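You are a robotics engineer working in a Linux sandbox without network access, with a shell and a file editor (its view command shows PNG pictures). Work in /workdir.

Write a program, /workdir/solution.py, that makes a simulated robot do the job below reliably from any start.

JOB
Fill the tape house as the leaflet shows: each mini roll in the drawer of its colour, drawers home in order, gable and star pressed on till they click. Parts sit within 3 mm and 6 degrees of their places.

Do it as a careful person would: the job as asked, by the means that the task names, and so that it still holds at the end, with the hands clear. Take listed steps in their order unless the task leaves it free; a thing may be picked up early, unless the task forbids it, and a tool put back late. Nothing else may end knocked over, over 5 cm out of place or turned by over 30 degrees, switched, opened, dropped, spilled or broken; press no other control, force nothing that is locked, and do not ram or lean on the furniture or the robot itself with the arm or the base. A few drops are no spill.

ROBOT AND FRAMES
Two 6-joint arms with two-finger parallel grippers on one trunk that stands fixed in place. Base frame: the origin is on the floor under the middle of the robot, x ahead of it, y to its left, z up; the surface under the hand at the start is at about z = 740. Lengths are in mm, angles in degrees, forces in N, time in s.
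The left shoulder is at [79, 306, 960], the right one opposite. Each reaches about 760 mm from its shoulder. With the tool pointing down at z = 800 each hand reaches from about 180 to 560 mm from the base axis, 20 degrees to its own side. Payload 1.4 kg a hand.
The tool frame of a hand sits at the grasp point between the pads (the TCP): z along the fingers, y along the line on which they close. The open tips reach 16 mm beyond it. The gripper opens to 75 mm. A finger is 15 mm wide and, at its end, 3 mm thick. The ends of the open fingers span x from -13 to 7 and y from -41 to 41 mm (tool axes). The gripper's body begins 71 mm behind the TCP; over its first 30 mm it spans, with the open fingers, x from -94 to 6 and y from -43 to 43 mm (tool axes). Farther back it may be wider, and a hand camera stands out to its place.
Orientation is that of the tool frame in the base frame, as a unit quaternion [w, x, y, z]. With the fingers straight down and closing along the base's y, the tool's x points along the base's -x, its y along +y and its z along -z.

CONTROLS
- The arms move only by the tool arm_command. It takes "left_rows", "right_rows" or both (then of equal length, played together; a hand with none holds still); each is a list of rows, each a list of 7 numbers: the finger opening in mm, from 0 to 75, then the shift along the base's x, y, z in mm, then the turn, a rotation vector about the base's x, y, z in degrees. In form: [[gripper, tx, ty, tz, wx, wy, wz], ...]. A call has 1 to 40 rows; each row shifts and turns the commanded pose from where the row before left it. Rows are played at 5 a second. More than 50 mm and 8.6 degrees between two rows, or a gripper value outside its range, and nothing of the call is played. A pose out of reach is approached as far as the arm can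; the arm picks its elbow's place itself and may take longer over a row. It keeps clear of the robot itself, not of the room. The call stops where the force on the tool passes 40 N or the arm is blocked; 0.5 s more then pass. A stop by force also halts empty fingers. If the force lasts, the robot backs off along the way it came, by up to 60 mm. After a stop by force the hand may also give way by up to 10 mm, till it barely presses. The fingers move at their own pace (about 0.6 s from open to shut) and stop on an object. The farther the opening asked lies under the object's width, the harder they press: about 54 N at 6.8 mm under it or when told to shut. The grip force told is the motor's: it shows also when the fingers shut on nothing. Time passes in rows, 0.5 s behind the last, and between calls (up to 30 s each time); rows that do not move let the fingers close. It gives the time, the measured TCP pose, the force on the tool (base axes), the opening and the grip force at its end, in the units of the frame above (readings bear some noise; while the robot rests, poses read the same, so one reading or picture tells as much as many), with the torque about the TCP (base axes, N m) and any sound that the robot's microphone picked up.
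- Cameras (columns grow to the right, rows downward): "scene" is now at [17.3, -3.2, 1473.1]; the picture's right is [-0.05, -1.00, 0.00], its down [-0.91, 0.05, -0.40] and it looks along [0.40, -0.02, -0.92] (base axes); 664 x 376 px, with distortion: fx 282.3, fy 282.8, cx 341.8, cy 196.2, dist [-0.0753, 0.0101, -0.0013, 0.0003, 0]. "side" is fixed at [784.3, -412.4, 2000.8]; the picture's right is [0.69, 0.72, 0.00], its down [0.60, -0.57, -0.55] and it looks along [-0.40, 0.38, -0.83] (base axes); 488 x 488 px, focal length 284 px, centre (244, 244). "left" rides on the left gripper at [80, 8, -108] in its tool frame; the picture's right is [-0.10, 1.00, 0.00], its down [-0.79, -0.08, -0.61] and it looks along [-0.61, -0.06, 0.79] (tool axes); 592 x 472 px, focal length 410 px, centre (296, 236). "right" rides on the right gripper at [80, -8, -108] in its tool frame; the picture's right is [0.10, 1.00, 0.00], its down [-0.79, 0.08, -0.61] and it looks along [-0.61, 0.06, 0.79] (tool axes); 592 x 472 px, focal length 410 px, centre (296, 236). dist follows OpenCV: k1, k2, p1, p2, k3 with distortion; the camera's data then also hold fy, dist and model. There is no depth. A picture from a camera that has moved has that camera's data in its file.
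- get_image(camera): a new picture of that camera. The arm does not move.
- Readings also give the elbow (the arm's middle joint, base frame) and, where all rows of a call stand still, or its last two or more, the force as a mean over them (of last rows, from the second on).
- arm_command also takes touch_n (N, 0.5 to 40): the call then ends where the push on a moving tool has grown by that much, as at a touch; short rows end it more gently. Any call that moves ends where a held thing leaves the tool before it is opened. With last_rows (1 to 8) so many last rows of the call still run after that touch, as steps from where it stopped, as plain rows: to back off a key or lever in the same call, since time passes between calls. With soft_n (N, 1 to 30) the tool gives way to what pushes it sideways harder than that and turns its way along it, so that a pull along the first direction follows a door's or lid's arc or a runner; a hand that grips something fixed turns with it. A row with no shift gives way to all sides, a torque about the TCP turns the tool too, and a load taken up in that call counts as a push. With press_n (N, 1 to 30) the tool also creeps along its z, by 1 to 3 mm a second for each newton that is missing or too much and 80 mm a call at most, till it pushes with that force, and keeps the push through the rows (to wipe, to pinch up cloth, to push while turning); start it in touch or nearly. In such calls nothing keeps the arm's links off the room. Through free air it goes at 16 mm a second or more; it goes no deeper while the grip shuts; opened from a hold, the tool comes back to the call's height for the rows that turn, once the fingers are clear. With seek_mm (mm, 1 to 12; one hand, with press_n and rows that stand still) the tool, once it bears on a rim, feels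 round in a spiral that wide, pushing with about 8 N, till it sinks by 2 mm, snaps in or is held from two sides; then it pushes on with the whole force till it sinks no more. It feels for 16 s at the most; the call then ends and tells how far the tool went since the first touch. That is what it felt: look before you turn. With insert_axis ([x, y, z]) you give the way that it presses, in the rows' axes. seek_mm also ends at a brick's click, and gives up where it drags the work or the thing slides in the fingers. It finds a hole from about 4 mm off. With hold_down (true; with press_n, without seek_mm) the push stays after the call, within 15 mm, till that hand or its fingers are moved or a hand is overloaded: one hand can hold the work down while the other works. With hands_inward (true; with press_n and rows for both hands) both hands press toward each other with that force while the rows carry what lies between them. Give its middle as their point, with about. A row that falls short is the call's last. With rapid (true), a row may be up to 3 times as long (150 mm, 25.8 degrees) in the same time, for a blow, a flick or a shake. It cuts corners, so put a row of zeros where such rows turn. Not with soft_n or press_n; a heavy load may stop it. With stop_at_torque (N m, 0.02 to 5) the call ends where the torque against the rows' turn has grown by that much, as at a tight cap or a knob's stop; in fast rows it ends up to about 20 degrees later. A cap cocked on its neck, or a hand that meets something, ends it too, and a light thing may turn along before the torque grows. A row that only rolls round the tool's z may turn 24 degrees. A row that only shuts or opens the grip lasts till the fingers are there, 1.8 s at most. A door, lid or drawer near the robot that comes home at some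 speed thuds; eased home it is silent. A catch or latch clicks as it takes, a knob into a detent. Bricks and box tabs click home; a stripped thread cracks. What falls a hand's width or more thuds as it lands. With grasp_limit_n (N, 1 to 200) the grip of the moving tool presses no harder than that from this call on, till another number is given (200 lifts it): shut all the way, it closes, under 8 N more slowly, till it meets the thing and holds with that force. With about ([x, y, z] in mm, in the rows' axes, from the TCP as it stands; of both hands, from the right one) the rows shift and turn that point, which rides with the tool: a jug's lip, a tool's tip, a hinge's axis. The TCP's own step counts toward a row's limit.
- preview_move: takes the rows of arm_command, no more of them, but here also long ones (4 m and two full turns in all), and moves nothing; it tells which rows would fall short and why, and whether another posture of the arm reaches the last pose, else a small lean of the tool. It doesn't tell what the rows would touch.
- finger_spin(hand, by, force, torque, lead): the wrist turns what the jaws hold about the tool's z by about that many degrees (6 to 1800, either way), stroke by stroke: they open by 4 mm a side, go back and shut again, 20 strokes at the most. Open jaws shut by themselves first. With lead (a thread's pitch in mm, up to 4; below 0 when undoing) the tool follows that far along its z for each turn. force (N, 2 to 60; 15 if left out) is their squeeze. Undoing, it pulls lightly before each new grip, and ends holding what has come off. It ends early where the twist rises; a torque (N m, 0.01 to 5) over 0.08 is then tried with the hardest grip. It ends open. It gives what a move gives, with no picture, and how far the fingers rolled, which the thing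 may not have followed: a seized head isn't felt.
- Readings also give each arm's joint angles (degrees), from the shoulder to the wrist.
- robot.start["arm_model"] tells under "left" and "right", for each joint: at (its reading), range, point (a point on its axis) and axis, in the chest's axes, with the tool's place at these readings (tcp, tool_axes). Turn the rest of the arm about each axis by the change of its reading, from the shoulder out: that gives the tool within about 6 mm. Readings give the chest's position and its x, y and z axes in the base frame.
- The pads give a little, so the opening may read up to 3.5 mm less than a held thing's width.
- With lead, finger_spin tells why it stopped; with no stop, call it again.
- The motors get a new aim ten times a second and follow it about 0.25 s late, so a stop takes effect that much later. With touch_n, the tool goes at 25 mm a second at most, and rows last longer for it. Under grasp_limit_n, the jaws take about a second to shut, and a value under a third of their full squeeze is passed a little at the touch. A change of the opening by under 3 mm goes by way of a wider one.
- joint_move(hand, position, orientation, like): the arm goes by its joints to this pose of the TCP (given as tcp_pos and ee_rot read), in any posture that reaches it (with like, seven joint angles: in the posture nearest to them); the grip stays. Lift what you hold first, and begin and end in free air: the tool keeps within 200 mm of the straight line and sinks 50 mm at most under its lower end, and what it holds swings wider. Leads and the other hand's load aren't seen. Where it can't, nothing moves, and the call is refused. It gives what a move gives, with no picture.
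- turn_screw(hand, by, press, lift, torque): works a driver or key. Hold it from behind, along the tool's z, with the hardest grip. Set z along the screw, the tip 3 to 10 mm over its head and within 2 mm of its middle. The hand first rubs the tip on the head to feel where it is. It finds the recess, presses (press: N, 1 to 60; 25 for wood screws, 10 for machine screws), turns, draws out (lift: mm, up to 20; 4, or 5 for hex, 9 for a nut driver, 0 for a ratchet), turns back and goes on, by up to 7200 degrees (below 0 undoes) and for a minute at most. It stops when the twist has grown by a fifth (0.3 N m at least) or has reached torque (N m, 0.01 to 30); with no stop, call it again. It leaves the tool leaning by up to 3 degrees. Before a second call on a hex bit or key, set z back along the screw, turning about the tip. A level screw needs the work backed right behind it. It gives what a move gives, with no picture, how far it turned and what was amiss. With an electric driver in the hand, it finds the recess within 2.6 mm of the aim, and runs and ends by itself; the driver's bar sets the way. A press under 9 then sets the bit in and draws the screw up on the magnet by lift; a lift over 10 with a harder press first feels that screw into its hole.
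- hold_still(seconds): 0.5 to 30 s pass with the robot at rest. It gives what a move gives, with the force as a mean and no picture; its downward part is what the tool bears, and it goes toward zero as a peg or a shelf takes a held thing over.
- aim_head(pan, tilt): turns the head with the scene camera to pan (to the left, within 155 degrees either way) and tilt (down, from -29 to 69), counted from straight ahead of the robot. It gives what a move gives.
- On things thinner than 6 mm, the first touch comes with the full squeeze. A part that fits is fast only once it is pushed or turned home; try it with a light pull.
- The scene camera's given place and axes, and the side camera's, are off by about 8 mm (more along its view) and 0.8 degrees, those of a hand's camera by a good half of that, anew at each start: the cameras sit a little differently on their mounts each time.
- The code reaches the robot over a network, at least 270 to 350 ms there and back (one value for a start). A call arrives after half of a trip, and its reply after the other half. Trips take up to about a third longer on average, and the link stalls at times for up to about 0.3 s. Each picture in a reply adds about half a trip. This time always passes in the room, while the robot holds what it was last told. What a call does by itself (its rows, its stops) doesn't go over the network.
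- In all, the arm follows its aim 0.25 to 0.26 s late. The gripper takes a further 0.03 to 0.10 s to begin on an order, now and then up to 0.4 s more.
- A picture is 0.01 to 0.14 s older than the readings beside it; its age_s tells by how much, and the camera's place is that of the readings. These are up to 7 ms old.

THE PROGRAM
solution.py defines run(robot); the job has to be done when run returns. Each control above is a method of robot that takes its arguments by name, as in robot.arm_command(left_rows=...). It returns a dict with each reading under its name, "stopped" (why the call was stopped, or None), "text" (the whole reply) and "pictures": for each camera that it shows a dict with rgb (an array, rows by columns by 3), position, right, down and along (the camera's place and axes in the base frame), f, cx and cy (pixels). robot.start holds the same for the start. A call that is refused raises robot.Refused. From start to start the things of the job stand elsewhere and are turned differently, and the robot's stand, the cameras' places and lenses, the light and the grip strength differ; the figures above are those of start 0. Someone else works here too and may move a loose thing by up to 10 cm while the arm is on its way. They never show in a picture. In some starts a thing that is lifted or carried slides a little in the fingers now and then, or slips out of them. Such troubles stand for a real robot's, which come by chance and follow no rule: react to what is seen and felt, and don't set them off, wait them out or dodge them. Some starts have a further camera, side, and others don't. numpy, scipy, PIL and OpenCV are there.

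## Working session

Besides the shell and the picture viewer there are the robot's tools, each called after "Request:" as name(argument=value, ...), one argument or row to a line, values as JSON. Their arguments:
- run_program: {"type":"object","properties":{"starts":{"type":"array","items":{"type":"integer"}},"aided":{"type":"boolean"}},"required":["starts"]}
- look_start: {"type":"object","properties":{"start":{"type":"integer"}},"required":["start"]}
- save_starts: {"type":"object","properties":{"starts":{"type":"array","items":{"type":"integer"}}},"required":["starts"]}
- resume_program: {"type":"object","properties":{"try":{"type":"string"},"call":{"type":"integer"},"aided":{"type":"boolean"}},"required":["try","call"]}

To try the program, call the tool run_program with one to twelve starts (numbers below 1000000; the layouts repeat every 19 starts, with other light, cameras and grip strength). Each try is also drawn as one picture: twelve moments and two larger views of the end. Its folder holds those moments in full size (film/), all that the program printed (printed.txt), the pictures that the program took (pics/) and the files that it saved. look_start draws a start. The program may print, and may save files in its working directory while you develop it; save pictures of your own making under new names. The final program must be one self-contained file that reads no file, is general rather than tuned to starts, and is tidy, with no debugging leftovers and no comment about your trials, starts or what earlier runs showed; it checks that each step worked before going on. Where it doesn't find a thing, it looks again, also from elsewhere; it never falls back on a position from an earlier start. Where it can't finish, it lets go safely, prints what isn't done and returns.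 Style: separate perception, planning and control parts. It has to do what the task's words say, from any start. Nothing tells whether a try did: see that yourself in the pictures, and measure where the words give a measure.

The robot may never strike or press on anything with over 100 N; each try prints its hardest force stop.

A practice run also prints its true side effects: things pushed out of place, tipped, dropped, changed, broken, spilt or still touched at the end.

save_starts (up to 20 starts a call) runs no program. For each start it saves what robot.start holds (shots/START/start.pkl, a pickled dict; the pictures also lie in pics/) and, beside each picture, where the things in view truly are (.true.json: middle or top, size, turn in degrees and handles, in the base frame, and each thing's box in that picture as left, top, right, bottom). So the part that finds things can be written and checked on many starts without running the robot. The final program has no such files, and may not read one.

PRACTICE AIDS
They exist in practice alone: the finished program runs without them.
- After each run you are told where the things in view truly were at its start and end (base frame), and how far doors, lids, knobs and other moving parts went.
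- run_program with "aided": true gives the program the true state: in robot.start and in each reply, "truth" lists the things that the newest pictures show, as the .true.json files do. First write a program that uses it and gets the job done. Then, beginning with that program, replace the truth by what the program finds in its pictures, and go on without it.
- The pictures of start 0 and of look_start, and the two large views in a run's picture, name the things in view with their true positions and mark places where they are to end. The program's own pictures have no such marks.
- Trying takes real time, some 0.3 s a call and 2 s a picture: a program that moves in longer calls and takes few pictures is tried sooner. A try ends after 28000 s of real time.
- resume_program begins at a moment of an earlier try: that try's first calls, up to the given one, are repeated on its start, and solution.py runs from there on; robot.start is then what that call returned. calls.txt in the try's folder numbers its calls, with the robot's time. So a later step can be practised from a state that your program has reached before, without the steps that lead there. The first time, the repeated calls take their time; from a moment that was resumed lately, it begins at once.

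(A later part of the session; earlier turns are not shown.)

```bash
cd /workdir/dev; cat src/66_steps*; cat src/60_routes*
```

```text
# =============================================================================
# Planning: the steps of the job
# =============================================================================

WORK_ZONE = Shape([box((-205, 95), (-150, 150), (0, 30))], 50.0)
WORK_PLACE = upright(440.0, 20.0, TABLE, 0.0)


def astray(places):
    """How far poses of the house are from those at which both arms can work on it."""
    middles = (places @ shift(42.0))[..., :2, 3] - (WORK_PLACE @ shift(42.0))[:2, 3]
    return np.linalg.norm(middles * (1.0, 0.7), axis=-1) + 2.0 * np.abs(yaw_of(places))


def displacement(shape, places, home):
    """How far the corners of a shape are from where they would be at its home, at the most."""
    corners = box(*shape.bulk.bounds.T)
    return np.linalg.norm(carry(places, corners) - carry(home, corners), axis=-1).max(axis=-1)


def handy(world, house, thing):
    """Whether a small part could be taken with the house anywhere about its work place."""
    grasps, places = GRASPS[thing.shape], shift(*grid((0, 25), (-20, 20))) @ WORK_PLACE
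    for arm in world.arms:
        space = Space(world, arm, ignore=world.family(house))
        space.obstacles += [(HOUSE, place) for place in places] * bool(thing.pose[0, 3] > 560)
        if np.isfinite(landing_costs(space, thing.pose @ np.array([grasp.seat for grasp in grasps]), grasps)).any():
            return True
    return False


def plan_house_slide(world, house):
    """A slide that brings the house nearer to its work place, or else one after which it can be gripped."""
    holds = list(itertools.product(world.arms, GRASPS[HOUSE]))
    choices = shoves(world, house, WORK_PLACE)
    return (plan_slide(world, house, [choice for choice in choices if choice[0].width], astray, 12.0)
            or plan_slide(world, house, choices, lambda places: awkwardness(places, holds), 3.0))


def plan_fetching(world, thing, ignore=()):
    """A way to draw a small part nearer with the fingers' very tips."""
    choices = list((core_hooks if thing.shape is ROLL else wall_pinches)(thing, outward(world, thing)))
    return (plan_slide(world, thing, choices, lambda places: remoteness(world, places), 10.0, ignore)
            or plan_slide(world, thing, choices, lambda places: remoteness(world, places, 0.0), 20.0, ignore))


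def barriers(world, thing):
    """The things that bar the way to a small part, each with the zone that it has to leave. A filled house is last."""
    small = [other for other in world.things if other.shape in SMALL and not other.bearer and other is not thing
             and gap(other.pose, thing.pose) < 150 and graspable(world, other)]
    large = sorted((other for other in world.things if other.shape in (HOUSE, HOLDER, BLOCK)),
                   key=lambda other: len(world.borne_by(other)) * (2 if other.shape is HOUSE else 1))
    for ignore in (*([other] for other in small + large), small + large):
        ignored = [member for other in ignore for member in world.family(other)]
        moves = [Move(cost, arm, grasp, thing.pose) for arm in world.arms
                 for cost, grasp in takeable(world, arm, thing.pose, GRASPS[thing.shape], ignored)]
        move = min(moves, key=lambda move: move.cost, default=None) or plan_fetching(world, thing, ignore)
        if move:
            way = swept(world, thing, move, 100.0)
            for other in sorted(ignore, key=lambda other: -intrusion([way], other.shape, other.pose[None])[0])[:2]:
                yield other, way


def plan_aside(world, thing, zones):
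    """A slide that takes a large thing out of some zones, and not far from its home."""
    def score(places):
        return 3.0 * intrusion(zones, thing.shape, places) + 0.2 * displacement(thing.shape, places, thing.home)

    return plan_slide(world, thing, shoves(world, thing, thing.home), score, 5.0)


def plan_clearing(world, thing, shunned):
    """A way to lift a small part to a free place outside the shunned shapes."""
    return plan_carry(world, thing, *free_places(world, thing, shunned))


def plan_setting_down(world, arm):
    """A place for what an arm holds, or None: a free one for a small part, and else the stand that it came from."""
    stands = [thing.pose @ seat for stand, part, seat in STANDS.values() if part is arm.load.shape
              for thing in world.of(stand)]
    goals, costs = (stands[0] @ turn("z", (0.0, 180.0)), 0.0) if stands else free_places(world, arm.load, [])
    costs = costs + landing_costs(Space(world, arm, ignore=world.family(arm.load)), goals @ arm.grasp.seat,
                                  [arm.grasp] * len(goals))
    return goals[costs.argmin()] if np.isfinite(costs).any() else None


def insertion_cost(world, arm, house, drawer):
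    cubby, side = CUBBIES[drawer.name], arm.chain.side
    stages = np.array([entering(cubby, side, *stage) for stage in (BEFORE_CUBBY, *sum(glides(cubby), ()))])
    pushes = cubby @ shift(np.array([5.0, -45.0])) @ PUSHING_SEAT
    tools = house.pose @ np.vstack([stages @ STOWING_GRASP.seat, pushes, [cubby @ CHECKING_SEATS[side]]])
    room = Space(world, arm, ignore=world.family(house) + world.family(drawer)).room(tools, 60.0).min()
    return strain(arm, tools).max() + 3.0 * max(0.0, 8.0 - room) if room > 2.0 else np.inf


def plan_stowing(world, house, drawer):
    """The cost and the arm for taking a drawer into its cubby."""
    options = [(cost + insertion_cost(world, arm, house, drawer), arm) for arm in world.arms
               for cost, _ in takeable(world, arm, drawer.pose, [STOWING_GRASP], world.family(drawer))]
    return min(options, key=lambda option: option[0], default=(np.inf, None))


def at_station(house, drawer):
    return (np.abs((inverse(house.pose) @ drawer.pose)[:2, 3] - (-105, 0)) < (30, 70)).all()


def plan_station(world, house, drawer):
    """A way to set a drawer down before the house, ready to be put in, or else turned toward that."""
    x, y, yaw = grid((-80, -92, -105, -120), (-60, 0, 60), np.arange(-180, 180, 15))
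    goals = house.pose @ upright(x, y, 0, yaw)
    others = placed(thing for thing in world.things if thing.root is not drawer)
    free = room_among(others, carry(goals, DRAWER.skin)) > 12
    taking = np.min([landing_costs(Space(world, arm, world.family(drawer)), goals @ STOWING_GRASP.seat,
                                   [STOWING_GRASP] * len(goals)) for arm in world.arms], axis=0)
    costs = np.minimum(2.0 * taking, 100.0) + np.abs(yaw) + np.abs(y) / 10 + (x + 120) / 3
    return plan_carry(world, drawer, goals[free], costs[free])


def plan_drop(world, roll, drawer):
    """A way to carry a roll to just above a drawer's rim."""
    goals = drawer.pose @ OVER_RIM @ turn("z", np.arange(-180.0, 180.0, 20.0))
    return plan_carry(world, roll, goals, np.zeros(len(goals)), [g for g in GRASPS[ROLL] if g.cost <= tilt_cost(30)])


def off_aim(roll):
    return (roll.place - ROLL_AIM)[:2, 3]


def centred(roll, allowed):
    return not roll.missed and np.linalg.norm(off_aim(roll)) < allowed


def plan_centring(world, roll):
    """An arm and two poses in the drawer's frame: with a fingertip in a roll's core, and with the roll drawn to its aim."""
    drawer, way = roll.bearer, -np.r_[off_aim(roll) + (0.01, 0.0), 0.0]
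    way /= np.linalg.norm(way)
    tips = turn("z", np.arange(0.0, 360.0, 15.0)) @ dipped(pointing(0.0, 28.0), 19.5, 4.5)[0]
    seats, options = shift(*roll.place[:2, 3]) @ tips, []
    for arm in world.arms:
        space = Space(world, arm, ignore=world.family(drawer))
        costs = landing_costs(space, drawer.pose @ seats, [Grasp(seat, 0.0, 20.0) for seat in seats])
        costs += np.abs(arm.solve(drawer.pose @ seats) - arm.joints).max(axis=1) / 3
        options.append((costs.min(), arm, costs.argmin()))
    cost, arm, best = min(options, key=lambda option: option[0])
    sunk = carry(tips[best], HOOK_POINTS)
    sunk = sunk[sunk[:, 2] < 19.5] * (1, 1, 0)
    free = (np.sqrt(CORE ** 2 - (sunk ** 2).sum(axis=1) + (sunk @ way) ** 2) - sunk @ way).min()
    return (arm, seats[best], ROLL_AIM @ pose(free * way) @ tips[best]) if np.isfinite(cost) else None


def mounting_seats(part):
    """Where a gable or a star may sit on its bearer; the star may face either way."""
    return np.array([GABLE_SEAT] if part.shape is GABLE else [STAR_SEAT, STAR_SEAT @ turn("z", 180.0)])


def mounting_strains(part, bearer):
    """For each of its seats, the worst strain on the arm that lowers a held part onto it."""
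    goals = bearer.pose @ shift(z=np.array([[0.0], [PEG + 22.0]])) @ mounting_seats(part)
    return strain(part.bearer, goals @ inverse(part.place)).max(axis=0)


def plan_mounting(world, part, bearer):
    goals = bearer.pose @ mounting_seats(part)
    return plan_carry(world, part, goals, np.zeros(len(goals)))


def plan_offering(world, part, bearer):
    """A slide of the stand after which its part is easier to take with a grasp that can also mount it."""
    stand, holds = part.bearer, []
    for arm, goal in itertools.product(world.arms, bearer.pose @ mounting_seats(part)):
        holds += [(arm, grasp._replace(seat=part.place @ grasp.seat, cost=cost))
                  for cost, grasp in takeable(world, arm, goal, GRASPS[part.shape], [part])]

    def score(places):
        return awkwardness(places, holds) + displacement(stand.shape, places, stand.pose) / 20

    return plan_slide(world, stand, shoves(world, stand, stand.pose), score, 3.0) if holds else None


def mounting_cost(world, part, bearer):
    """How hard it is to put a part on its bearer, from its stand or from the hand that holds it."""
    if part.bearer in world.arms:
        return mounting_strains(part, bearer).min()
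    move = plan_mounting(world, part, bearer)
    return move.cost if move else np.inf


def plan_making_room(world, house, part, bearer):
    """A slide of the house to where a part is easier to mount on it."""
    goals, costs = shift(*grid((0, -25, -50), (0, -40, 40, -80, 80, 115))) @ house.pose, []
    for goal in goals:
        way = gap(goal, house.pose)
        with house.supposed(goal):
            costs.append(min(500.0, mounting_cost(world, part, bearer)) + way / 10)

    def score(places):
        return np.array(costs)[gap(places[:, None], goals).argmin(axis=1)]

    return plan_slide(world, house, [(grasp, goals) for grasp in GRASPS[HOUSE]], score, 20.0)


def out_of_place(places, home):
    """How far poses are from a home, as a share of what may pass."""
    return np.maximum(gap(places, home) / 28.0, np.abs(wrap(yaw_of(places) - yaw_of(home))) / 16.0)


def plan_return(world, stand, ignore=()):
    """A slide of a stand to its home, or to where a square push takes it there, or else as near as a grip gets it."""
    home = stand.home

    def score(places):
        x, y = (inverse(home) @ places)[:, :2, 3].T
        return np.maximum(x, -0.3 * x) + np.abs(y) + 2.0 * np.abs(wrap(yaw_of(places) - yaw_of(home)))

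    x, y, yaw = grid(np.arange(-40, 9, 8), (-16, 0, 16), np.arange(-20, 21, 5))
    near = shift(x, y) @ home @ turn("z", yaw)
    return (plan_slide(world, stand, shoves(world, stand, home), score, 4.0, ignore)
            or plan_slide(world, stand, [(grasp, near) for grasp in GRASPS[stand.shape]],
                          lambda places: 100.0 * out_of_place(places, home), 20.0, ignore))


def plan_witness(world, arm, target, other, busy):
    """A tool pose from which an arm sees a target from its front, clear of the other arm at some poses; or None."""
    yaws, tilts, ways = grid(np.arange(-90.0, 91.0, 15.0), (30.0, 40.0, 50.0), np.arange(220.0, 350.0, 25.0))
    spots = carry(arm.mount, np.c_[np.zeros(len(ways)), -0.2 * ways, ways])
    tools = target @ pointing(yaws, tilts) @ shift(*-spots.T)
    space = Space(world, arm)
    space.obstacles += [part for tool in busy for part in arm_parts(other, tool, other.opening)]
    costs = strain(arm, tools) + np.abs(yaws + 35.0 * arm.chain.side) / 2 + np.abs(tilts - 42) / 2 + ways / 3
    costs[space.room(tools, MAX_OPENING) < 26] = np.inf
    return tools[costs.argmin()] if np.isfinite(costs).any() else None
# =============================================================================
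# Planning: room around the arm, and routes through it
# =============================================================================

def balls(points, radius):
    return np.c_[points, np.full(len(points), radius)]


FINGER_BALLS = np.vstack([balls(finger.skin, 0.0) for finger in FINGERS.values()])
BODY_BALLS = np.vstack([balls(box(np.linspace(-82, -6, 5), np.linspace(-44, 44, 6), (-78, -92)), 13.0),
                        balls(box((-87, -74), np.linspace(-34, 34, 5), [-51]), 9.0),
                        balls(box([-44], [0], (-115, -140, -165)), 42.0), balls(box((0, 25, 50), [0], [-122]), 15.0),
                        balls(box([81], (-8, 8), [-112]), 17.5)])
FINGER_SIDES = np.repeat(list(FINGERS), [len(finger.skin) for finger in FINGERS.values()])
# The forearm and the wrist, with the distance that the robot keeps between its arms.
LINKS = [Shape([prism(circle(radius, 8, (x, 0)), 2, (-50, length))], 50.0)
         for radius, x, length in ((70, FOREARM[0] / 2, 260), (60, 0, 95))]
FAR = 40.0
SCREENS = {HOUSE: 8.0, GABLE: 8.0, LEAFLET: 14.0}  # Tall things, and the room that a line of sight needs from them.
# The robot's body, as the front, the half width and the height of a low part and a high part.
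TRUNK = ((187.0, 430.0, 865.0), (95.0, 1000.0, 1000.0))


def placed(things):
    """Things as obstacles: shapes with poses."""
    return [(thing.shape, thing.pose) for thing in things]


def arm_parts(arm, tool, opening):
    """An arm from its elbow on as obstacles, with its tool at a pose."""
    frames = arm.frames(arm.solve(tool))
    return [*hand_parts(tool, opening), (WRIST, tool), *zip(LINKS, frames[2:4])]


def skin_of(things, frame):
    """Points all over some things, in a frame."""
    return np.vstack([np.zeros((0, 3)), *(carry(inverse(frame) @ thing.pose, thing.shape.skin) for thing in things)])


def room_among(obstacles, points, radii=0.0):
    """For each row of points, the least distance of their balls from any obstacle."""
    radii = np.broadcast_to(radii, points.shape[1])
    room = np.full(len(points), FAR)
    low, high = points.min(axis=1) - radii.max(), points.max(axis=1) + radii.max()
    for shape, place in obstacles:
        corners = carry(place, box(*shape.bulk.bounds.T))
        bottom, top = corners.min(axis=0) - 0.7 * FAR, corners.max(axis=0) + 0.7 * FAR
        rows = np.flatnonzero(((low < top) & (high > bottom)).all(axis=1))
        near = points[rows]
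        row, column = np.nonzero(((near + radii[:, None] > bottom) & (near - radii[:, None] < top)).all(axis=2))
        if len(row):
            gaps = shape.bulk.distance(carry(inverse(place), near[row, column])) - radii[column]
            np.minimum.at(room, rows[row], gaps)
    return room


class Space:
    """The room that an arm, and what it holds, has among the things.

    A wall may stand at the table's rim, unless the arm already is beyond it.
    """

    def __init__(self, world, arm, ignore=(), with_other_hand=False):
        self.world, self.arm = world, arm
        load = skin_of([thing for thing in world.things if thing.root is arm and thing not in ignore], arm.pose)
        self.carried = np.vstack([FINGER_BALLS, BODY_BALLS, balls(load, 0.0)])
        self.obstacles = placed(thing for thing in world.things if thing.root is not arm and thing not in ignore)
        self.obstacles += [part for other in world.arms if with_other_hand and other is not arm
                           for part in arm_parts(other, other.pose, other.opening)]
        points, radii = self.balls(arm.pose[None], arm.joints[None], np.array([arm.opening]))
        self.beyond_rim = max(RIM_WIDTH, (radii - world.inside_rims(points)).max() + 3.0)

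    def balls(self, tools, joints, openings):
        """The centres of the balls that fill the load, the hand and the forearm, and their radii."""
        frames = self.arm.frames(joints)
        hand = carry(tools, self.carried[:, :3])
        hand[:, :len(FINGER_SIDES)] += FINGER_SIDES[:, None] * (tools[:, :3, 1] * openings[:, None] / 2)[:, None]
        links = [carry(frames[2], box([FOREARM[0] / 2], [0], (0, 65, 130, 195))),
                 carry(frames[3], [(0, 0, 0), (0, 0, 50)])]
        return np.concatenate([hand, *links], axis=1), np.r_[self.carried[:, 3], np.full(6, 45.0)]

    def room(self, tools, openings, least_slack=1.5):
        """The room at each tool pose: below zero in a collision or out of reach."""
        joints = self.arm.solve(tools)
        room = np.full(len(tools), -50.0)
        able = slack(joints) > least_slack
        if able.any():
            points, radii = self.balls(tools[able], joints[able], np.broadcast_to(openings, len(tools))[able])
            inside = self.world.inside_rims(points) + self.beyond_rim - radii
            as_read = carry(self.arm.chain.tool(joints[able]), BODY_BALLS[:, :3])
            as_read[..., 1] = np.abs(as_read[..., 1])
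            ahead = [(as_read - corner).max(axis=-1) for corner in TRUNK]
            room[able] = np.min([room_among(self.obstacles, points, radii), inside.min(axis=1),
                                 (np.min(ahead, axis=0) - BODY_BALLS[:, 3]).min(axis=1) + 5.0,
                                 (points[..., 2] - radii).min(axis=1) - TABLE], axis=0)
        return room

    def blind(self, tools, heights=0.0):
        """Whether something tall hides the fingers' place at each tool pose from the camera, raised by some height."""
        tips = carry(tools, [(0, 0, 10)])
        eyes = carry(shift(z=heights) @ tools, [self.arm.mount[:3, 3]])
        sight = eyes + (tips - eyes) * np.linspace(0, 0.73, 9)[:, None]
        hidden = [(room_among([part], sight) < SCREENS[part[0]]) & (room_among([part], tips) > 2)
                  for part in self.obstacles if part[0] in SCREENS]
        return np.any([np.zeros(len(tools)), *hidden], axis=0)


def to_polar(arm, tool):
    """A tool pose as bearing, radius and height from the shoulder's axis, twist, and two angles of swing."""
    x, y, _ = tool[:3, 3] - arm.chain.shoulder
    bearing = math.degrees(math.atan2(y, x))
    hand = turn("z", -bearing) @ tool @ FINGERS_DOWN
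    twist = yaw_of(hand)
    return np.r_[bearing, math.hypot(x, y), tool[2, 3], twist, turn_vector((turn("z", -twist) @ hand)[:3, :3])[:2]]


def from_polar(arm, polar):
    bearing, radius, height, twist = polar.T[:4]
    swing = identities([len(polar)])
    swing[:, :3, :3] = Rotation.from_rotvec(np.c_[polar[:, 4:], np.zeros(len(polar))], degrees=True).as_matrix()
    return upright(*arm.chain.shoulder[:2], height, bearing) @ upright(radius, 0, 0, twist) @ swing @ FINGERS_DOWN


POLAR_SCALE = np.array([7.5, 1.0, 1.0, 3.0, 4.0, 4.0])


def route(space, start, goal, opening, wanted_room=12.0):
    """Tool poses that lead from start to goal clear of all things, low where possible; None if there is no way."""
    arm = space.arm
    ends = np.array([to_polar(arm, start), to_polar(arm, goal)])
    lifts, pulls = grid((0, 30, 65, 100, 150, 210), (0, 70, 160))
    detours = np.c_[np.zeros(len(lifts)), -pulls, lifts, np.zeros((len(lifts), 3))][1:]
    nodes = np.vstack([ends, *(end + detours for end in ends)])
    nodes = np.vstack([nodes, *(np.c_[nodes[2:, :3], np.tile(end[3:], (len(nodes) - 2, 1))] for end in ends)])
    nodes = nodes[np.sort(np.unique(np.c_[nodes, np.arange(len(nodes)) == 1].round(), axis=0, return_index=True)[1])]
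    least_slack = min(1.5, slack(arm.solve(start)) - 1.0)
    rooms = space.room(from_polar(arm, nodes), opening, least_slack)
    if rooms[1] <= -50:
        return None
    ends_room = rooms[:2].clip(None, wanted_room)
    nodes = nodes[(rooms > wanted_room) | (np.arange(len(nodes)) < 2)]
    lengths = np.linalg.norm((nodes[:, None] - nodes) * POLAR_SCALE, axis=2)
    costs, legs = lengths + 30.0, {}
    while True:
        way = shortest_way(costs)
        if way is None:
            return None
        for a, b in zip(way, way[1:]):
            if (a, b) not in legs:
                leg = np.linspace(nodes[a], nodes[b], int(lengths[a, b] / 14) + 2)
                from_ends = np.linalg.norm((leg[:, None] - ends) * POLAR_SCALE, axis=2)
                needed = np.where(from_ends < 45, ends_room - 1.0, (ends_room - 1.0).clip(0) + 0.15 * (from_ends - 45))
                legs[a, b] = from_polar(arm, leg)
                if (space.room(legs[a, b], opening, least_slack) < needed.min(axis=1).clip(None, wanted_room))[1:].any():
                    costs[a, b] = np.inf
                    break
        else:
            return np.concatenate([legs[a, b] for a, b in zip(way, way[1:])])


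def way_out(space, opening):
    """Tool poses that lead up from a tight place with as much room as can be had, or None."""
    x, y, z = grid((-8, 0, 8), (-8, 0, 8), (40, 70, 100))
    shares = np.linspace(0, 1, 12)[:, None]
    ways = shift(x * (3 * shares).clip(0, 1), y * (3 * shares).clip(0, 1), z * shares ** 2) @ space.arm.pose
    rooms = space.room(ways.reshape(-1, 4, 4), opening, slack(space.arm.joints).clip(None, 2) - 1).reshape(12, -1)
    merits = (rooms[1:].min(axis=0) - rooms[0]).clip(None, 0) + (rooms[-1].clip(None, 14) - rooms[0]) / 2 - z / 100
    return ways[:, merits.argmax()] if merits.max() > 0 else None


def shortest_way(costs):
    """The cheapest chain of nodes from node 0 to node 1."""
    total, before = np.full(len(costs), np.inf), np.zeros(len(costs), int)
    total[0] = 0.0
    for _ in range(4):
        through = total[:, None] + costs
        better = through.min(axis=0) < total
        total[better], before[better] = through.min(axis=0)[better], through.argmin(axis=0)[better]
    way = [1]
    while np.isfinite(total[1]) and way[0] != 0:
        way.insert(0, before[way[0]])
    return way if way[0] == 0 else None


def best_view(world, weights, highest_only=False):
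    """The arm and tool pose from which the most of the weighted table spots show, and how well each one does."""
    options = []
    wanted = np.flatnonzero(weights > 0.03 * weights.max())
    stations = ((280, 1000), (430, 960), (250, 940), (380, 900), (520, 940), (550, 890))[:2 if highest_only else None]
    bearings, yaws, tilts = grid(np.arange(-42, 57, 14), (-60, -30, 0, 30, 60), (-22, 0, 15, 30))
    for arm in world.arms:
        tools = np.concatenate([upright(*arm.chain.shoulder[:2], height, -arm.chain.side * bearings) @ shift(radius)
                                @ pointing(yaws, tilts) for radius, height in stations])
        if arm.chain.side not in world.rims:
            tools = tools[arm.chain.side * (tools[:, 1, 3] - arm.chain.shoulder[1]) < -30]
        tools = tools[Space(world, arm).room(tools, arm.opening) > 25]
        points = carry(inverse(tools @ arm.mount), TABLE_SPOTS[wanted])
        across, down = (points[..., k] / points[..., 2].clip(1) for k in (0, 1))
        inside = (np.abs(across) < 0.62) & (down > -0.48) & (down < np.where(np.abs(across) > 0.3, 0.4, -0.05))
        scores = inside * plainness(points)
        for k in np.argsort(-(scores @ weights[wanted]))[:40]:
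            shown = np.zeros(len(weights))
            shown[wanted] = scores[k]
            for thing in world.things:
                if thing.shape not in SMALL and shown.any():
                    back = inverse(thing.pose)
                    eye = (back @ tools[k] @ arm.mount)[:3, 3]
                    shown[shown > 0] *= ~thing.shape.bulk.hides(carry(back, TABLE_SPOTS[shown > 0]), eye)
            way = np.abs(arm.solve(tools[k]) - arm.joints).max()
            options.append((shown @ weights / (1 + way / 200), arm, tools[k], shown))
    return max(options, key=lambda option: option[0])[1:]
```

```bash
cd /workdir/dev; grep -n "slide" mock.py | cut -c1-240; sleep 150; cat /tmp/mock.txt | cut -c1-200 | tail -12
```

```text
62:    return 'L%d/%d cpu%.0f carry%d slide%d stow%d !!%d %s %s'%(L,seed,time.process_time()-t,cnt('carry_out'),100*sum(l.startswith('slide') and ' w0 ' in l and ('drawer' in l[:22] or 'roll' in l[:22]) for l in log)+cnt('slide'),cnt('run')
L5/0 cpu36 carry15 slide5 stow10 !!0  []
L6/0 cpu45 carry11 slide8 stow10 !!1  ['!! the left arm finds no clear way']
L7/0 cpu33 carry7 slide4 stow10 !!0  []
L8/0 cpu53 carry15 slide307 stow10 !!1  ['!! the right arm finds no clear way']
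L9/0 cpu54 carry13 slide107 stow10 !!0  []
L10/0 cpu41 carry12 slide4 stow10 !!0  []
L11/0 cpu31 carry10 slide4 stow10 !!0  []
L12/0 cpu41 carry12 slide5 stow10 !!0  []
L13/0 cpu46 carry12 slide7 stow10 !!0  []
L14/0 cpu38 carry15 slide4 stow10 !!1  ['!! MOCK limit [ 33.5  56.3  18.8  83.3  63.6 -55.6]']
L15/0 cpu61 carry18 slide108 stow10 !!0  []
L16/0 cpu33 carry15 slide4 stow10 !!0  []
```

```bash
cd /workdir/dev; cat src/64_moves*
```

```text
# =============================================================================
# Planning: how to take a thing, and where to carry or slide it
# =============================================================================

class Grasp(NamedTuple):
    """The tool's pose in a thing's frame. With no width, the shut fingers push or hook the thing.

    The fingers come down to where they would hold the thing if it were displaced. Closing askew, they swivel it;
    the hand may pull back meanwhile, to keep it off what stands behind. A grasp may need some bend in the elbow,
    and a free sight of the thing from some height.
    """

    seat: np.ndarray
    width: float
    lift: float
    cost: float = 0.0
    displacement: np.ndarray = np.eye(4)
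    spare: float = 20.0
    pull: float = 0.0
    bend: float = 0.0
    sight: float = 1000.0

    @property
    def landing(self):
        return shift(self.pull) @ self.displacement @ self.seat

    @property
    def swivel(self):
        return self.displacement if self.width else np.eye(4)

    @property
    def opening(self):
        return min(MAX_OPENING, self.width + self.spare) if self.width else 0.0


class Move(NamedTuple):
    cost: float
    arm: ArmModel
    grasp: Grasp
    goal: np.ndarray
    blockers: tuple = ()


def pinch(spot, depth, yaw, tilt):
    """The tool with its pads on a spot, and its tips past that spot by a depth."""
    return shift(*spot) @ pointing(yaw, tilt) @ shift(z=depth - 16.0)


def fingertip(spot, yaw, tilt, roll=0.0):
    """The tool with the front corner of its shut fingers on a spot."""
    return shift(*spot) @ pointing(yaw, tilt, roll) @ shift(-7.0, 0.0, -16.0)


def tilt_cost(tilt):
    """The fingers point back toward the robot only where a thing lies too near it for other grasps."""
    return tilt ** 2 / 60 + 40.0 * (tilt < 0)


def small_grasp(seat, width, lift, cost=0.0):
    return Grasp(seat, width, lift, cost, bend=30.0, sight=lift)


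def drawer_grasps():
    for tilt, yaw in itertools.product((0, 15, 30, 40, 47, -18), (0, 180)):
        level = 14 + abs(tilt) / 20
        for back in (0.0, 13.0)[:1 + (tilt > 30)]:
            seat = turn("z", yaw) @ pinch((-back, 0, level + 1), 9.0, 0, tilt)
            yield small_grasp(seat, 48.0, 32.0, tilt_cost(tilt) + back)
        yield small_grasp(pinch((-5.9, 0, level), 8.0, yaw + 90, tilt), 59.8, 32.0, tilt_cost(tilt) + 12)


def full_holder_grasps():
    for y, tilt, yaw, twist in zip(*grid((0, -18, 18, -40, 40), (20, 35, 47, 54), (90, 270), (0, 18, 27, 36, 47))):
        spot, pull = GABLE_IN_HOLDER @ shift(0, y, 52 - 0.6 * abs(y)), 34.0 * (twist > 0)
        yield Grasp(spot @ pinch((0, 0, 0), 8.0, yaw, tilt), 16.0, 40.0, tilt_cost(tilt) + abs(y) / 4 + 1.5 * twist,
                    shift(-pull) @ spot @ turn("z", twist * np.sign(yaw - 180)) @ inverse(spot), 20.0 + 2 * pull, pull)


GRASPS = {
    FULL_HOLDER: list(full_holder_grasps()),
    ROLL: [small_grasp(pinch((0, 0, 12.5 + tilt / 40), 4.0 + tilt / 30, yaw, tilt), 35.0, 22.0, tilt_cost(tilt))
           for tilt in (0, 15, 30, 40, 48, 52, -18) for yaw in range(0, 360, 20)],
    DRAWER: list(drawer_grasps()),
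    HOUSE: [Grasp(pinch((28, y, 87), 12.0, yaw, tilt), 56.0, 32.0, tilt_cost(tilt) + abs(y) / 4)
            for tilt in (0, 15, 30, 45) for yaw in (90, 270) for y in (0, -54, 54, -98, 98)],
    GABLE: [Grasp(pinch((0, 0, 52), 16.0, yaw, tilt), 16.0, 48.0, tilt_cost(tilt) + 2.0 * max(0, 30 - tilt))
            for tilt in (0, 10, 20, 30, 40, 48) for yaw in (90, 270)],
    BLOCK: [Grasp(pinch((0, 0, 11 + tilt / 12), 6.0, yaw, tilt), 50.0 if yaw % 180 else 60.0, 24.0, tilt_cost(tilt))
            for tilt in (15, 30, 40, 47) for yaw in (0, 90, 180, 270)],
    HOLDER: [Grasp(pinch((0, y, 11 + tilt / 15), 6.0, yaw, tilt), 60.0, 24.0, tilt_cost(tilt) + abs(y) / 8)
             for tilt in (0, 25, 45) for yaw in (90, 270) for y in (0, -100, 100)],
    STAR: [*(Grasp(pinch((0, 0, 36), 12.0, yaw, tilt), 12.0, 45.0, tilt_cost(tilt))
             for tilt in (0, 15, 30, 40, 48) for yaw in (90, 270)),
           *(Grasp(pinch((0, 0, 40.4), 10.0, yaw, tilt), 45.6, 40.0, tilt_cost(tilt))
             for tilt in (0, 15, 30, 40, 48) for yaw in (0, 180))]}
STOWING_GRASP = small_grasp(pinch((-21, 0, 16), 8.0, 0, 33), 48.0, 32.0)
PUSHING_SEAT, PUSHING_OPENING = fingertip((-32.1, 0, 0.3), 0, 51), 26.0
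CHECKING_SEATS = {side: shift(-78.0, 20.0 * side, 48.0) @ pointing(-20.0 * side, 20.0) for side in (1, -1)}
# Stages of a drawer's way into its cubby: depth, slant (1 is the full one), and room from the wall and the floor.
BEFORE_CUBBY, POISED, NOSED_IN = (-18.0, 1.0, 4.5, 4.5), (-5.0, 1.0, 4.5, 4.0), (5.0, 1.0, 4.5, 4.0)
ENTRY_YAW, ENTRY_PITCH = 8.5, 14.0
# A roll is put a little behind its drawer's middle, as it creeps forward on the way into the cubby.
ROLL_AIM = shift(1.5)
OVER_RIM = ROLL_AIM @ shift(z=28.0)


def glides(cubby):
    """The later stages, in two moves. In the lower row, the fingers' backs meet the house's top sooner."""
    depth = 30.0 if cubby[2, 3] > 40 else 25.0
    return ((9.0, 0.85, -2.0, -1.0), (16.0, 0.35, -1.0, -0.5)), ((22.0, 0.1, 0.0, 0.0), (depth, 0.0, 0.75, 0.5))


def entering(cubby, side, depth, slant, wall, floor):
    """A drawer's pose in the house's frame, with its nose up and turned away from the wall on one side."""
    mouth = cubby @ shift(-24.3, side * (24.75 - wall), floor)
    return mouth @ turn("z", -ENTRY_YAW * side * slant) @ turn("y", -ENTRY_PITCH * slant) @ shift(depth - 24, -24 * side)


def strain(arm, tools):
    """A cost that grows as the joints near their limits."""
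    joints = arm.solve(tools)
    stretch = 2.0 * (48.0 - joints[..., 2]) + 4.0 * (30.0 - joints[..., 2]).clip(0)
    return np.where(slack(joints) > 2.0, np.maximum(2.0 * (20.0 - slack(joints)), stretch).clip(0), np.inf)


def landing_costs(space, tools, grasps):
    """What it costs to come down from above to each tool pose; infinite where the hand has no room."""
    lifts, openings, bends, sights = np.array([(one.lift, one.opening, one.bend, one.sight) for one in grasps]).T
    costs = strain(space.arm, tools) + 40.0 * space.blind(tools)
    costs[(space.arm.solve(tools)[:, 2] < bends) | space.blind(tools, sights)] = np.inf
    for mishap in space.arm.mishaps:
        costs += 70.0 * (gap(tools, mishap) < 15) * (np.abs(tools - mishap)[:, :3, :3].max(axis=(1, 2)) < 0.12)
    for share in (0.0, 0.5, 1.0):
        able = np.isfinite(costs)
        room = space.room(shift(z=share * lifts[able]) @ tools[able], openings[able])
        costs[able] += np.where(room > 2.0, 3.0 * (7.0 - room).clip(0), np.inf)
    return costs


def takeable(world, arm, place, grasps, ignore=()):
    """The grasps that an arm can take on a thing at some place, with their costs, the cheapest first."""
    if arm.load or not grasps:
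        return []
    costs = landing_costs(Space(world, arm, ignore), place @ np.array([grasp.landing for grasp in grasps]), grasps)
    return sorted(((cost + grasp.cost, grasp) for cost, grasp in zip(costs, grasps) if np.isfinite(cost)),
                  key=lambda option: option[0])


def graspable(world, thing):
    return any(takeable(world, arm, thing.pose, GRASPS[thing.shape]) for arm in world.arms)


def plan_carry(world, thing, goals, costs, grasps=None):
    """The cheapest way to lift a thing to one of the goals, or None."""
    moves = []
    for arm in world.arms:
        space = Space(world, arm, ignore=world.family(thing))
        for cost, grasp in takeable(world, arm, thing.pose, grasps or GRASPS[thing.shape])[:12]:
            best = np.argsort(costs + strain(arm, goals @ grasp.seat))[:14]
            tools = goals[best] @ grasp.seat
            totals = cost + costs[best] + landing_costs(space, tools, [grasp] * len(best))
            totals += np.abs(arm.solve(tools) - arm.solve(thing.pose @ grasp.seat))[:, 5] / 20
            moves.append(Move(totals.min(), arm, grasp, goals[best[totals.argmin()]]))
    return min((move for move in moves if np.isfinite(move.cost)), key=lambda move: move.cost, default=None)


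def free_places(world, thing, shunned):
    """Poses in easy reach where a small thing would stand well clear of the others, with their costs."""
    spots = shift(*grid(np.arange(275.0, 600.0, 25.0), np.arange(-650.0, 651.0, 25.0), [TABLE]))
    reach = np.min([gap(spots, pose(arm.chain.shoulder)) for arm in world.arms], axis=0)
    spots = spots[(reach < 520) & (reach > 230) & (world.inside_rims(spots[:, :3, 3]) > 110)]
    others = placed(other for other in world.things if other.root is other and other is not thing)
    rim = carry(spots, prism([*circle(thing.shape.bulk.radius, 12), (0, 0)], 2, [8.0]))
    room = np.minimum(room_among(others, rim), room_among(shunned, rim) + 10)
    costs = gap(spots, thing.pose) / 6 + 2.0 * (28.0 - room).clip(0)
    best = [k for k in np.argsort(costs) if room[k] > 10][:24]
    yaws = np.arange(-180.0, 180.0, 30.0)
    return (spots[best, None] @ turn("z", yaws)).reshape(-1, 4, 4), np.add.outer(costs[best], np.abs(yaws) / 12).ravel()


def partway(start, goals, shares):
    """Poses on the table that lie some share of the way from a start to goals."""
    x, y, z = (start[:3, 3] + np.multiply.outer(shares, goals[..., :3, 3] - start[:3, 3])).T
    return upright(x, y, z, yaw_of(start) + shares * wrap(yaw_of(goals) - yaw_of(start)))


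def sweep(shape, start, goal):
    """The poses through which a shape slides."""
    length = gap(start, goal) + shape.bulk.radius * np.radians(abs(wrap(yaw_of(goal) - yaw_of(start))))
    return partway(start, goal, np.linspace(0, 1, int(length / 20) + 3))


def course(thing, move):
    """The poses through which a thing slides in a move, and those of the tool."""
    grasp, corners = move.grasp, (thing.pose, thing.pose @ move.grasp.swivel, move.goal)
    poses = np.vstack([sweep(thing.shape, *ends) for ends in zip(corners, corners[1:])])
    return poses, sweep(thing.shape, thing.pose @ grasp.displacement, move.goal) @ grasp.seat


def plan_slide(world, thing, choices, score, least_gain, ignore=()):
    """The slide over the table that lowers a score most, or None. Choices are grasps, each with its goals.

    Small parts that can be lifted away do not bar a slide; they are listed as its blockers.
    """
    family = world.family(thing)
    loose = [other for other in world.things if other.root is other and other.shape in SMALL and other is not thing
             and gap(other.pose, thing.pose) < 400 and graspable(world, other)]
    ignored = [member for other in (*loose, *ignore) for member in world.family(other)]
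    fixed = placed(other for other in world.things if other not in ignored + family)
    place, skin, now = thing.pose, skin_of(family, thing.pose), score(thing.pose[None])[0]
    needed = min(6.0, room_among(fixed, carry(place[None], skin))[0] - 1.0)

    @functools.cache
    def clear_between(*ends):
        points = carry(sweep(thing.shape, *(np.frombuffer(end).reshape(4, 4) for end in ends)), skin)
        return room_among(fixed, points).min() > needed and world.inside_rims(points).min() > 0

    def fits(start, goal):
        return clear_between(start.tobytes(), goal.tobytes())

    scores_of = {key: score(goals) for key, goals in {id(goals): goals for _, goals in choices}.items()}
    goals_of = {id(grasp): goals for grasp, goals in choices if scores_of[id(goals)].min() < now - least_gain}
    grasps = [grasp for grasp, _ in choices if id(grasp) in goals_of and fits(place, place @ grasp.swivel)]
    options = []
    for arm in world.arms:
        for cost, grasp in takeable(world, arm, place, grasps, ignored + family * (thing.shape in SMALL))[:40]:
            goals = goals_of[id(grasp)]
            scores = scores_of[id(goals)]
            strains = [strain(arm, partway(place @ grasp.displacement, goals, share) @ grasp.seat)
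                       for share in (0.25, 0.5, 1.0)]
            totals = np.where(scores < now - least_gain, scores + (cost + np.max(strains, axis=0)) / 3, np.inf)
            options += [Move(total, arm, grasp, goal) for total, goal in zip(totals, goals) if np.isfinite(total)]
    moves = []
    options.sort(key=lambda move: move.cost)
    for move in itertools.islice((move for move in options if fits(place @ move.grasp.swivel, move.goal)), 150):
        poses, tools = course(thing, move)
        tools = np.vstack([tools, shift(z=move.grasp.lift) @ tools[-1:]])
        space = Space(world, move.arm, ignored + family)
        if space.room(tools, move.grasp.opening).min() > 2.0 and np.ptp(np.diff(move.arm.solve(tools), axis=0)) < 90:
            hand = space.balls(tools, move.arm.solve(tools), np.full(len(tools), move.grasp.opening))
            blockers = tuple(other for other in loose if room_among(placed([other]), *hand).min() < 4
                             or room_among([(thing.shape, p) for p in poses], skin_of([other], np.eye(4))[None]) < 7)
            moves.append(move._replace(cost=move.cost + 25.0 * len(blockers), blockers=blockers))
        if len(moves) > 10:
            break
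    return min(moves, key=lambda move: move.cost, default=None)


def outward(world, thing):
    """A thing's place, headed away from the nearer shoulder."""
    shoulder = min((arm.chain.shoulder for arm in world.arms), key=lambda spot: gap(pose(spot), thing.pose))
    return upright(*thing.pose[:3, 3], np.degrees(np.arctan2(*(thing.pose[:2, 3] - shoulder[:2])[::-1])))


def steps_around(*lengths):
    angles, ways = grid(np.arange(0.0, 360.0, 15.0), lengths)
    return shift(ways * np.cos(np.radians(angles)), ways * np.sin(np.radians(angles)))


def core_hooks(roll, heading):
    """Ways to put the shut fingers into a far roll's core, each with the goals that it may be drawn to."""
    goals = steps_around(25.0, 45.0, 70.0) @ roll.pose
    for yaw, tilt, spin in zip(*grid((-20, 0, 20), (35, 45, 50, 53, 56, 60), (0, -40, 40, -75, 75, -100, 100))):
        for rank, depth in enumerate((7.0, 5.5, 4.0)):
            tool, size = dipped(pointing(yaw, tilt, spin), 15.0, depth)
            spare = CORE - size
            if spare > 0.5:
                cost = tilt_cost(tilt) + abs(spin) / 8 + 5.0 * max(0.0, 3 - spare) + 10.0 * rank
                seat = inverse(roll.pose) @ heading @ shift(-max(0.0, spare - 3)) @ tool
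                yield Grasp(seat, 0.0, 20.0, cost, sight=0.0), goals


def wall_pinches(drawer, heading):
    """Ways to pinch a far drawer's wall at a near corner, each with the goals that it may be drawn to."""
    for face, side, twist in zip(*grid((0, 90, 180, 270), (1, -1), (0, 12, 24, 36))):
        crossing = turn("z", face) @ upright(-21.0, side * 15.5, 26.0, -side * twist)
        if abs(wrap(yaw_of(drawer.pose @ crossing) - yaw_of(heading))) > 35:
            continue
        goals = steps_around(25.0, 45.0, 70.0, 100.0, 140.0) @ drawer.pose @ turn("z", -side * twist)
        for past, tilt in zip(*grid((7.0, 9.0, 12.0, 16.0), (40, 46, 51, 54, 57, 60))):
            depth = min(11.0, past / math.tan(math.radians(tilt)) - 0.02 * past ** 2 + 1.0)
            opening = (8.5 + past * math.sin(math.radians(twist))) / math.cos(math.radians(twist)) + 4.0
            landing = crossing @ fingertip((past, side * (opening / 2 + 1.6), -depth), 0, tilt)
            seat = turn("z", face) @ fingertip((past - 21.0, side * 22.5, 26.0 - depth), 0, tilt)
            cost = tilt_cost(tilt) + twist / 2 + 400.0 / past
            yield Grasp(seat, 3.0, 20.0, cost, landing @ inverse(seat), opening - 3.0, sight=0.0), goals


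def dipped(tool, rim, depth):
    """A turned tool with its shut fingers sunk below the middle of a rim, and the radius that they take up there."""
    points = carry(tool, HOOK_POINTS)
    sunk = points[points[:, 2] < points[:, 2].min() + depth]
    middle = (sunk.min(axis=0) + sunk.max(axis=0)) / 2
    return pose((0, 0, rim - depth / 2) - middle) @ tool, np.linalg.norm((sunk - middle)[:, :2], axis=1).max()


HOOK_POINTS = np.vstack([finger.bulk.surface(1.5) for finger in FINGERS.values()])
HOOK_POINTS = HOOK_POINTS[HOOK_POINTS[:, 2] > -12]


def remoteness(world, places, shyness=2.0):
    """How hard a small part is to get at: its distance from the nearer shoulder, and more behind a large thing."""
    ways = np.array([arm.chain.shoulder for arm in world.arms])[:, None] * (1, 1, 0) - places[:, :3, 3] * (1, 1, 0)
    way = ways[np.linalg.norm(ways, axis=2).argmin(axis=0), np.arange(len(places))]
    reach = np.linalg.norm(way, axis=1)
    line = places[:, None, :3, 3] + (way / reach[:, None])[:, None] * np.arange(0, 150, 15)[:, None]
    large = placed(thing for thing in world.things if thing.shape not in SMALL)
    hidden = (36.0 - room_among(large, line + (0, 0, 8))).clip(0, 60)
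    return np.maximum(reach, 560 + reach / 20) + shyness * hidden


def awkwardness(places, holds):
    """How hard a thing is to take at these places, by the best of some holds (arms, each with a grasp)."""
    return np.min([grasp.cost / 3 + 3.0 * (15.0 - slack(arm.solve(places @ grasp.seat))).clip(0)
                   for arm, grasp in holds], axis=0)


def pushes(thing):
    """Ways to push a long thing, each with its goals: straight on by its middle, or swung by one end."""
    front, back = thing.shape.bulk.bounds[:, 0]
    for face, end in zip(*grid((0, 180), (0, 1, -1))):
        middle = shift((front + back) / 2) @ turn("z", face)
        swung = shift(y=-end * 70.0) @ turn("z", -end * np.arange(10.0, 66.0, 5.0)) @ shift(y=end * 70.0)
        goals = thing.pose @ middle @ (swung if end else shift(np.arange(10.0, 170.0, 10.0))) @ inverse(middle)
        for yaw, tilt in zip(*grid((-35, 0, 35), (30, 38, 46, 52, 57))):
            tip = (front - back) / 2 - 15.0 * math.cos(math.radians(tilt)) + 3.0, end * 100, 4.0
            cost = 40.0 * abs(end) + tilt_cost(tilt) + abs(yaw) / 2
            yield Grasp(middle @ fingertip(tip, yaw, tilt), 0.0, 30.0, cost, middle @ shift(-11) @ inverse(middle)), goals


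def shoves(world, thing, home):
    """All ways to slide a large thing, with goals around its place and around a home."""
    x, y, yaw = grid((0, -40, -80, -140, 40, 80, 140), (0, -50, 50, -110, 110), np.arange(-90, 91, 15))
    goals = shift(x, y) @ thing.pose @ turn("z", yaw)
    x, y, yaw = grid((0, -30, -70, -110, -150, 30, 70, 120), (0, -35, 35, -90, 90), np.arange(-180, 180, 15))
    middle = shift(thing.shape.bulk.centre[0])
    goals = np.vstack([goals, shift(x, y) @ home @ middle @ turn("z", yaw) @ inverse(middle)])
    goals = goals[np.abs(wrap(yaw_of(goals) - yaw_of(thing.pose))) < 130]
    grasps = GRASPS.get(world.sought_as(thing)) or GRASPS[thing.shape]
    return [(grasp, goals) for grasp in grasps] + ([] if thing.shape is BLOCK else list(pushes(thing)))


def zone(points, height):
    """The patch of the table that lies under those of some points that are lower than a height, as an obstacle."""
    spots = points[points[..., 2] < TABLE + height][:, :2]
    spots = (spots[:, None] + circle(10.0, 6)).reshape(-1, 2).round(-1)
    return Shape([prism(spots[ConvexHull(spots).vertices], 2, (-200, 200))], 1000.0), shift(z=TABLE)


def swept(world, thing, move, height):
    """The zone through which a thing and the hand pass in a slide."""
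    poses, tools = course(thing, move)
    hand, radii = Space(world, move.arm).balls(tools, move.arm.solve(tools), np.full(len(tools), move.grasp.opening))
    hand[..., 2] -= radii
    return zone(np.vstack([*hand, *carry(poses, thing.shape.skin)]), height)


def intrusion(zones, shape, places):
    """How deep a shape at each of these places lies in some zones."""
    points = carry(places, shape.skin[::5])
    depths = [(8.0 - area.bulk.distance(carry(inverse(place), points.reshape(-1, 3)))).clip(0) for area, place in zones]
    depths = np.sum(depths, axis=0).reshape(len(places), -1)
    return depths.max(axis=1) + 2.0 * depths.mean(axis=1)
```

```bash
sleep 45; cat /tmp/mock.txt | cut -c1-200 | tail -3; cd /workdir/dev; sh mk.sh e20.py; cat mk.sh e20.py
```

```text
L16/0 cpu33 carry15 slide4 stow10 !!0  []
L17/0 cpu67 carry8 slide2 stow6 !!10  ['!! there is no way to get at the purple drawer', 'Could not finish the purple roll and drawer, as there is no way to get at the purple drawer.', 'GIVE UP ']
L18/0 cpu38 carry10 slide4 stow10 !!1  ['!! MOCK limit [ 41.4  56.   20.8  78.8 110.5  40.3]']
cd /workdir; (for f in dev/src/*.py; do cat $f; echo; echo; done; for f in rec.py "$@"; do cat dev/$f; done) > solution.py; python3 -c "import solution" && rm -rf __pycache__
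def main(robot):
    trace(*TRACED)
    Job(robot).run()
TRIES=4
```

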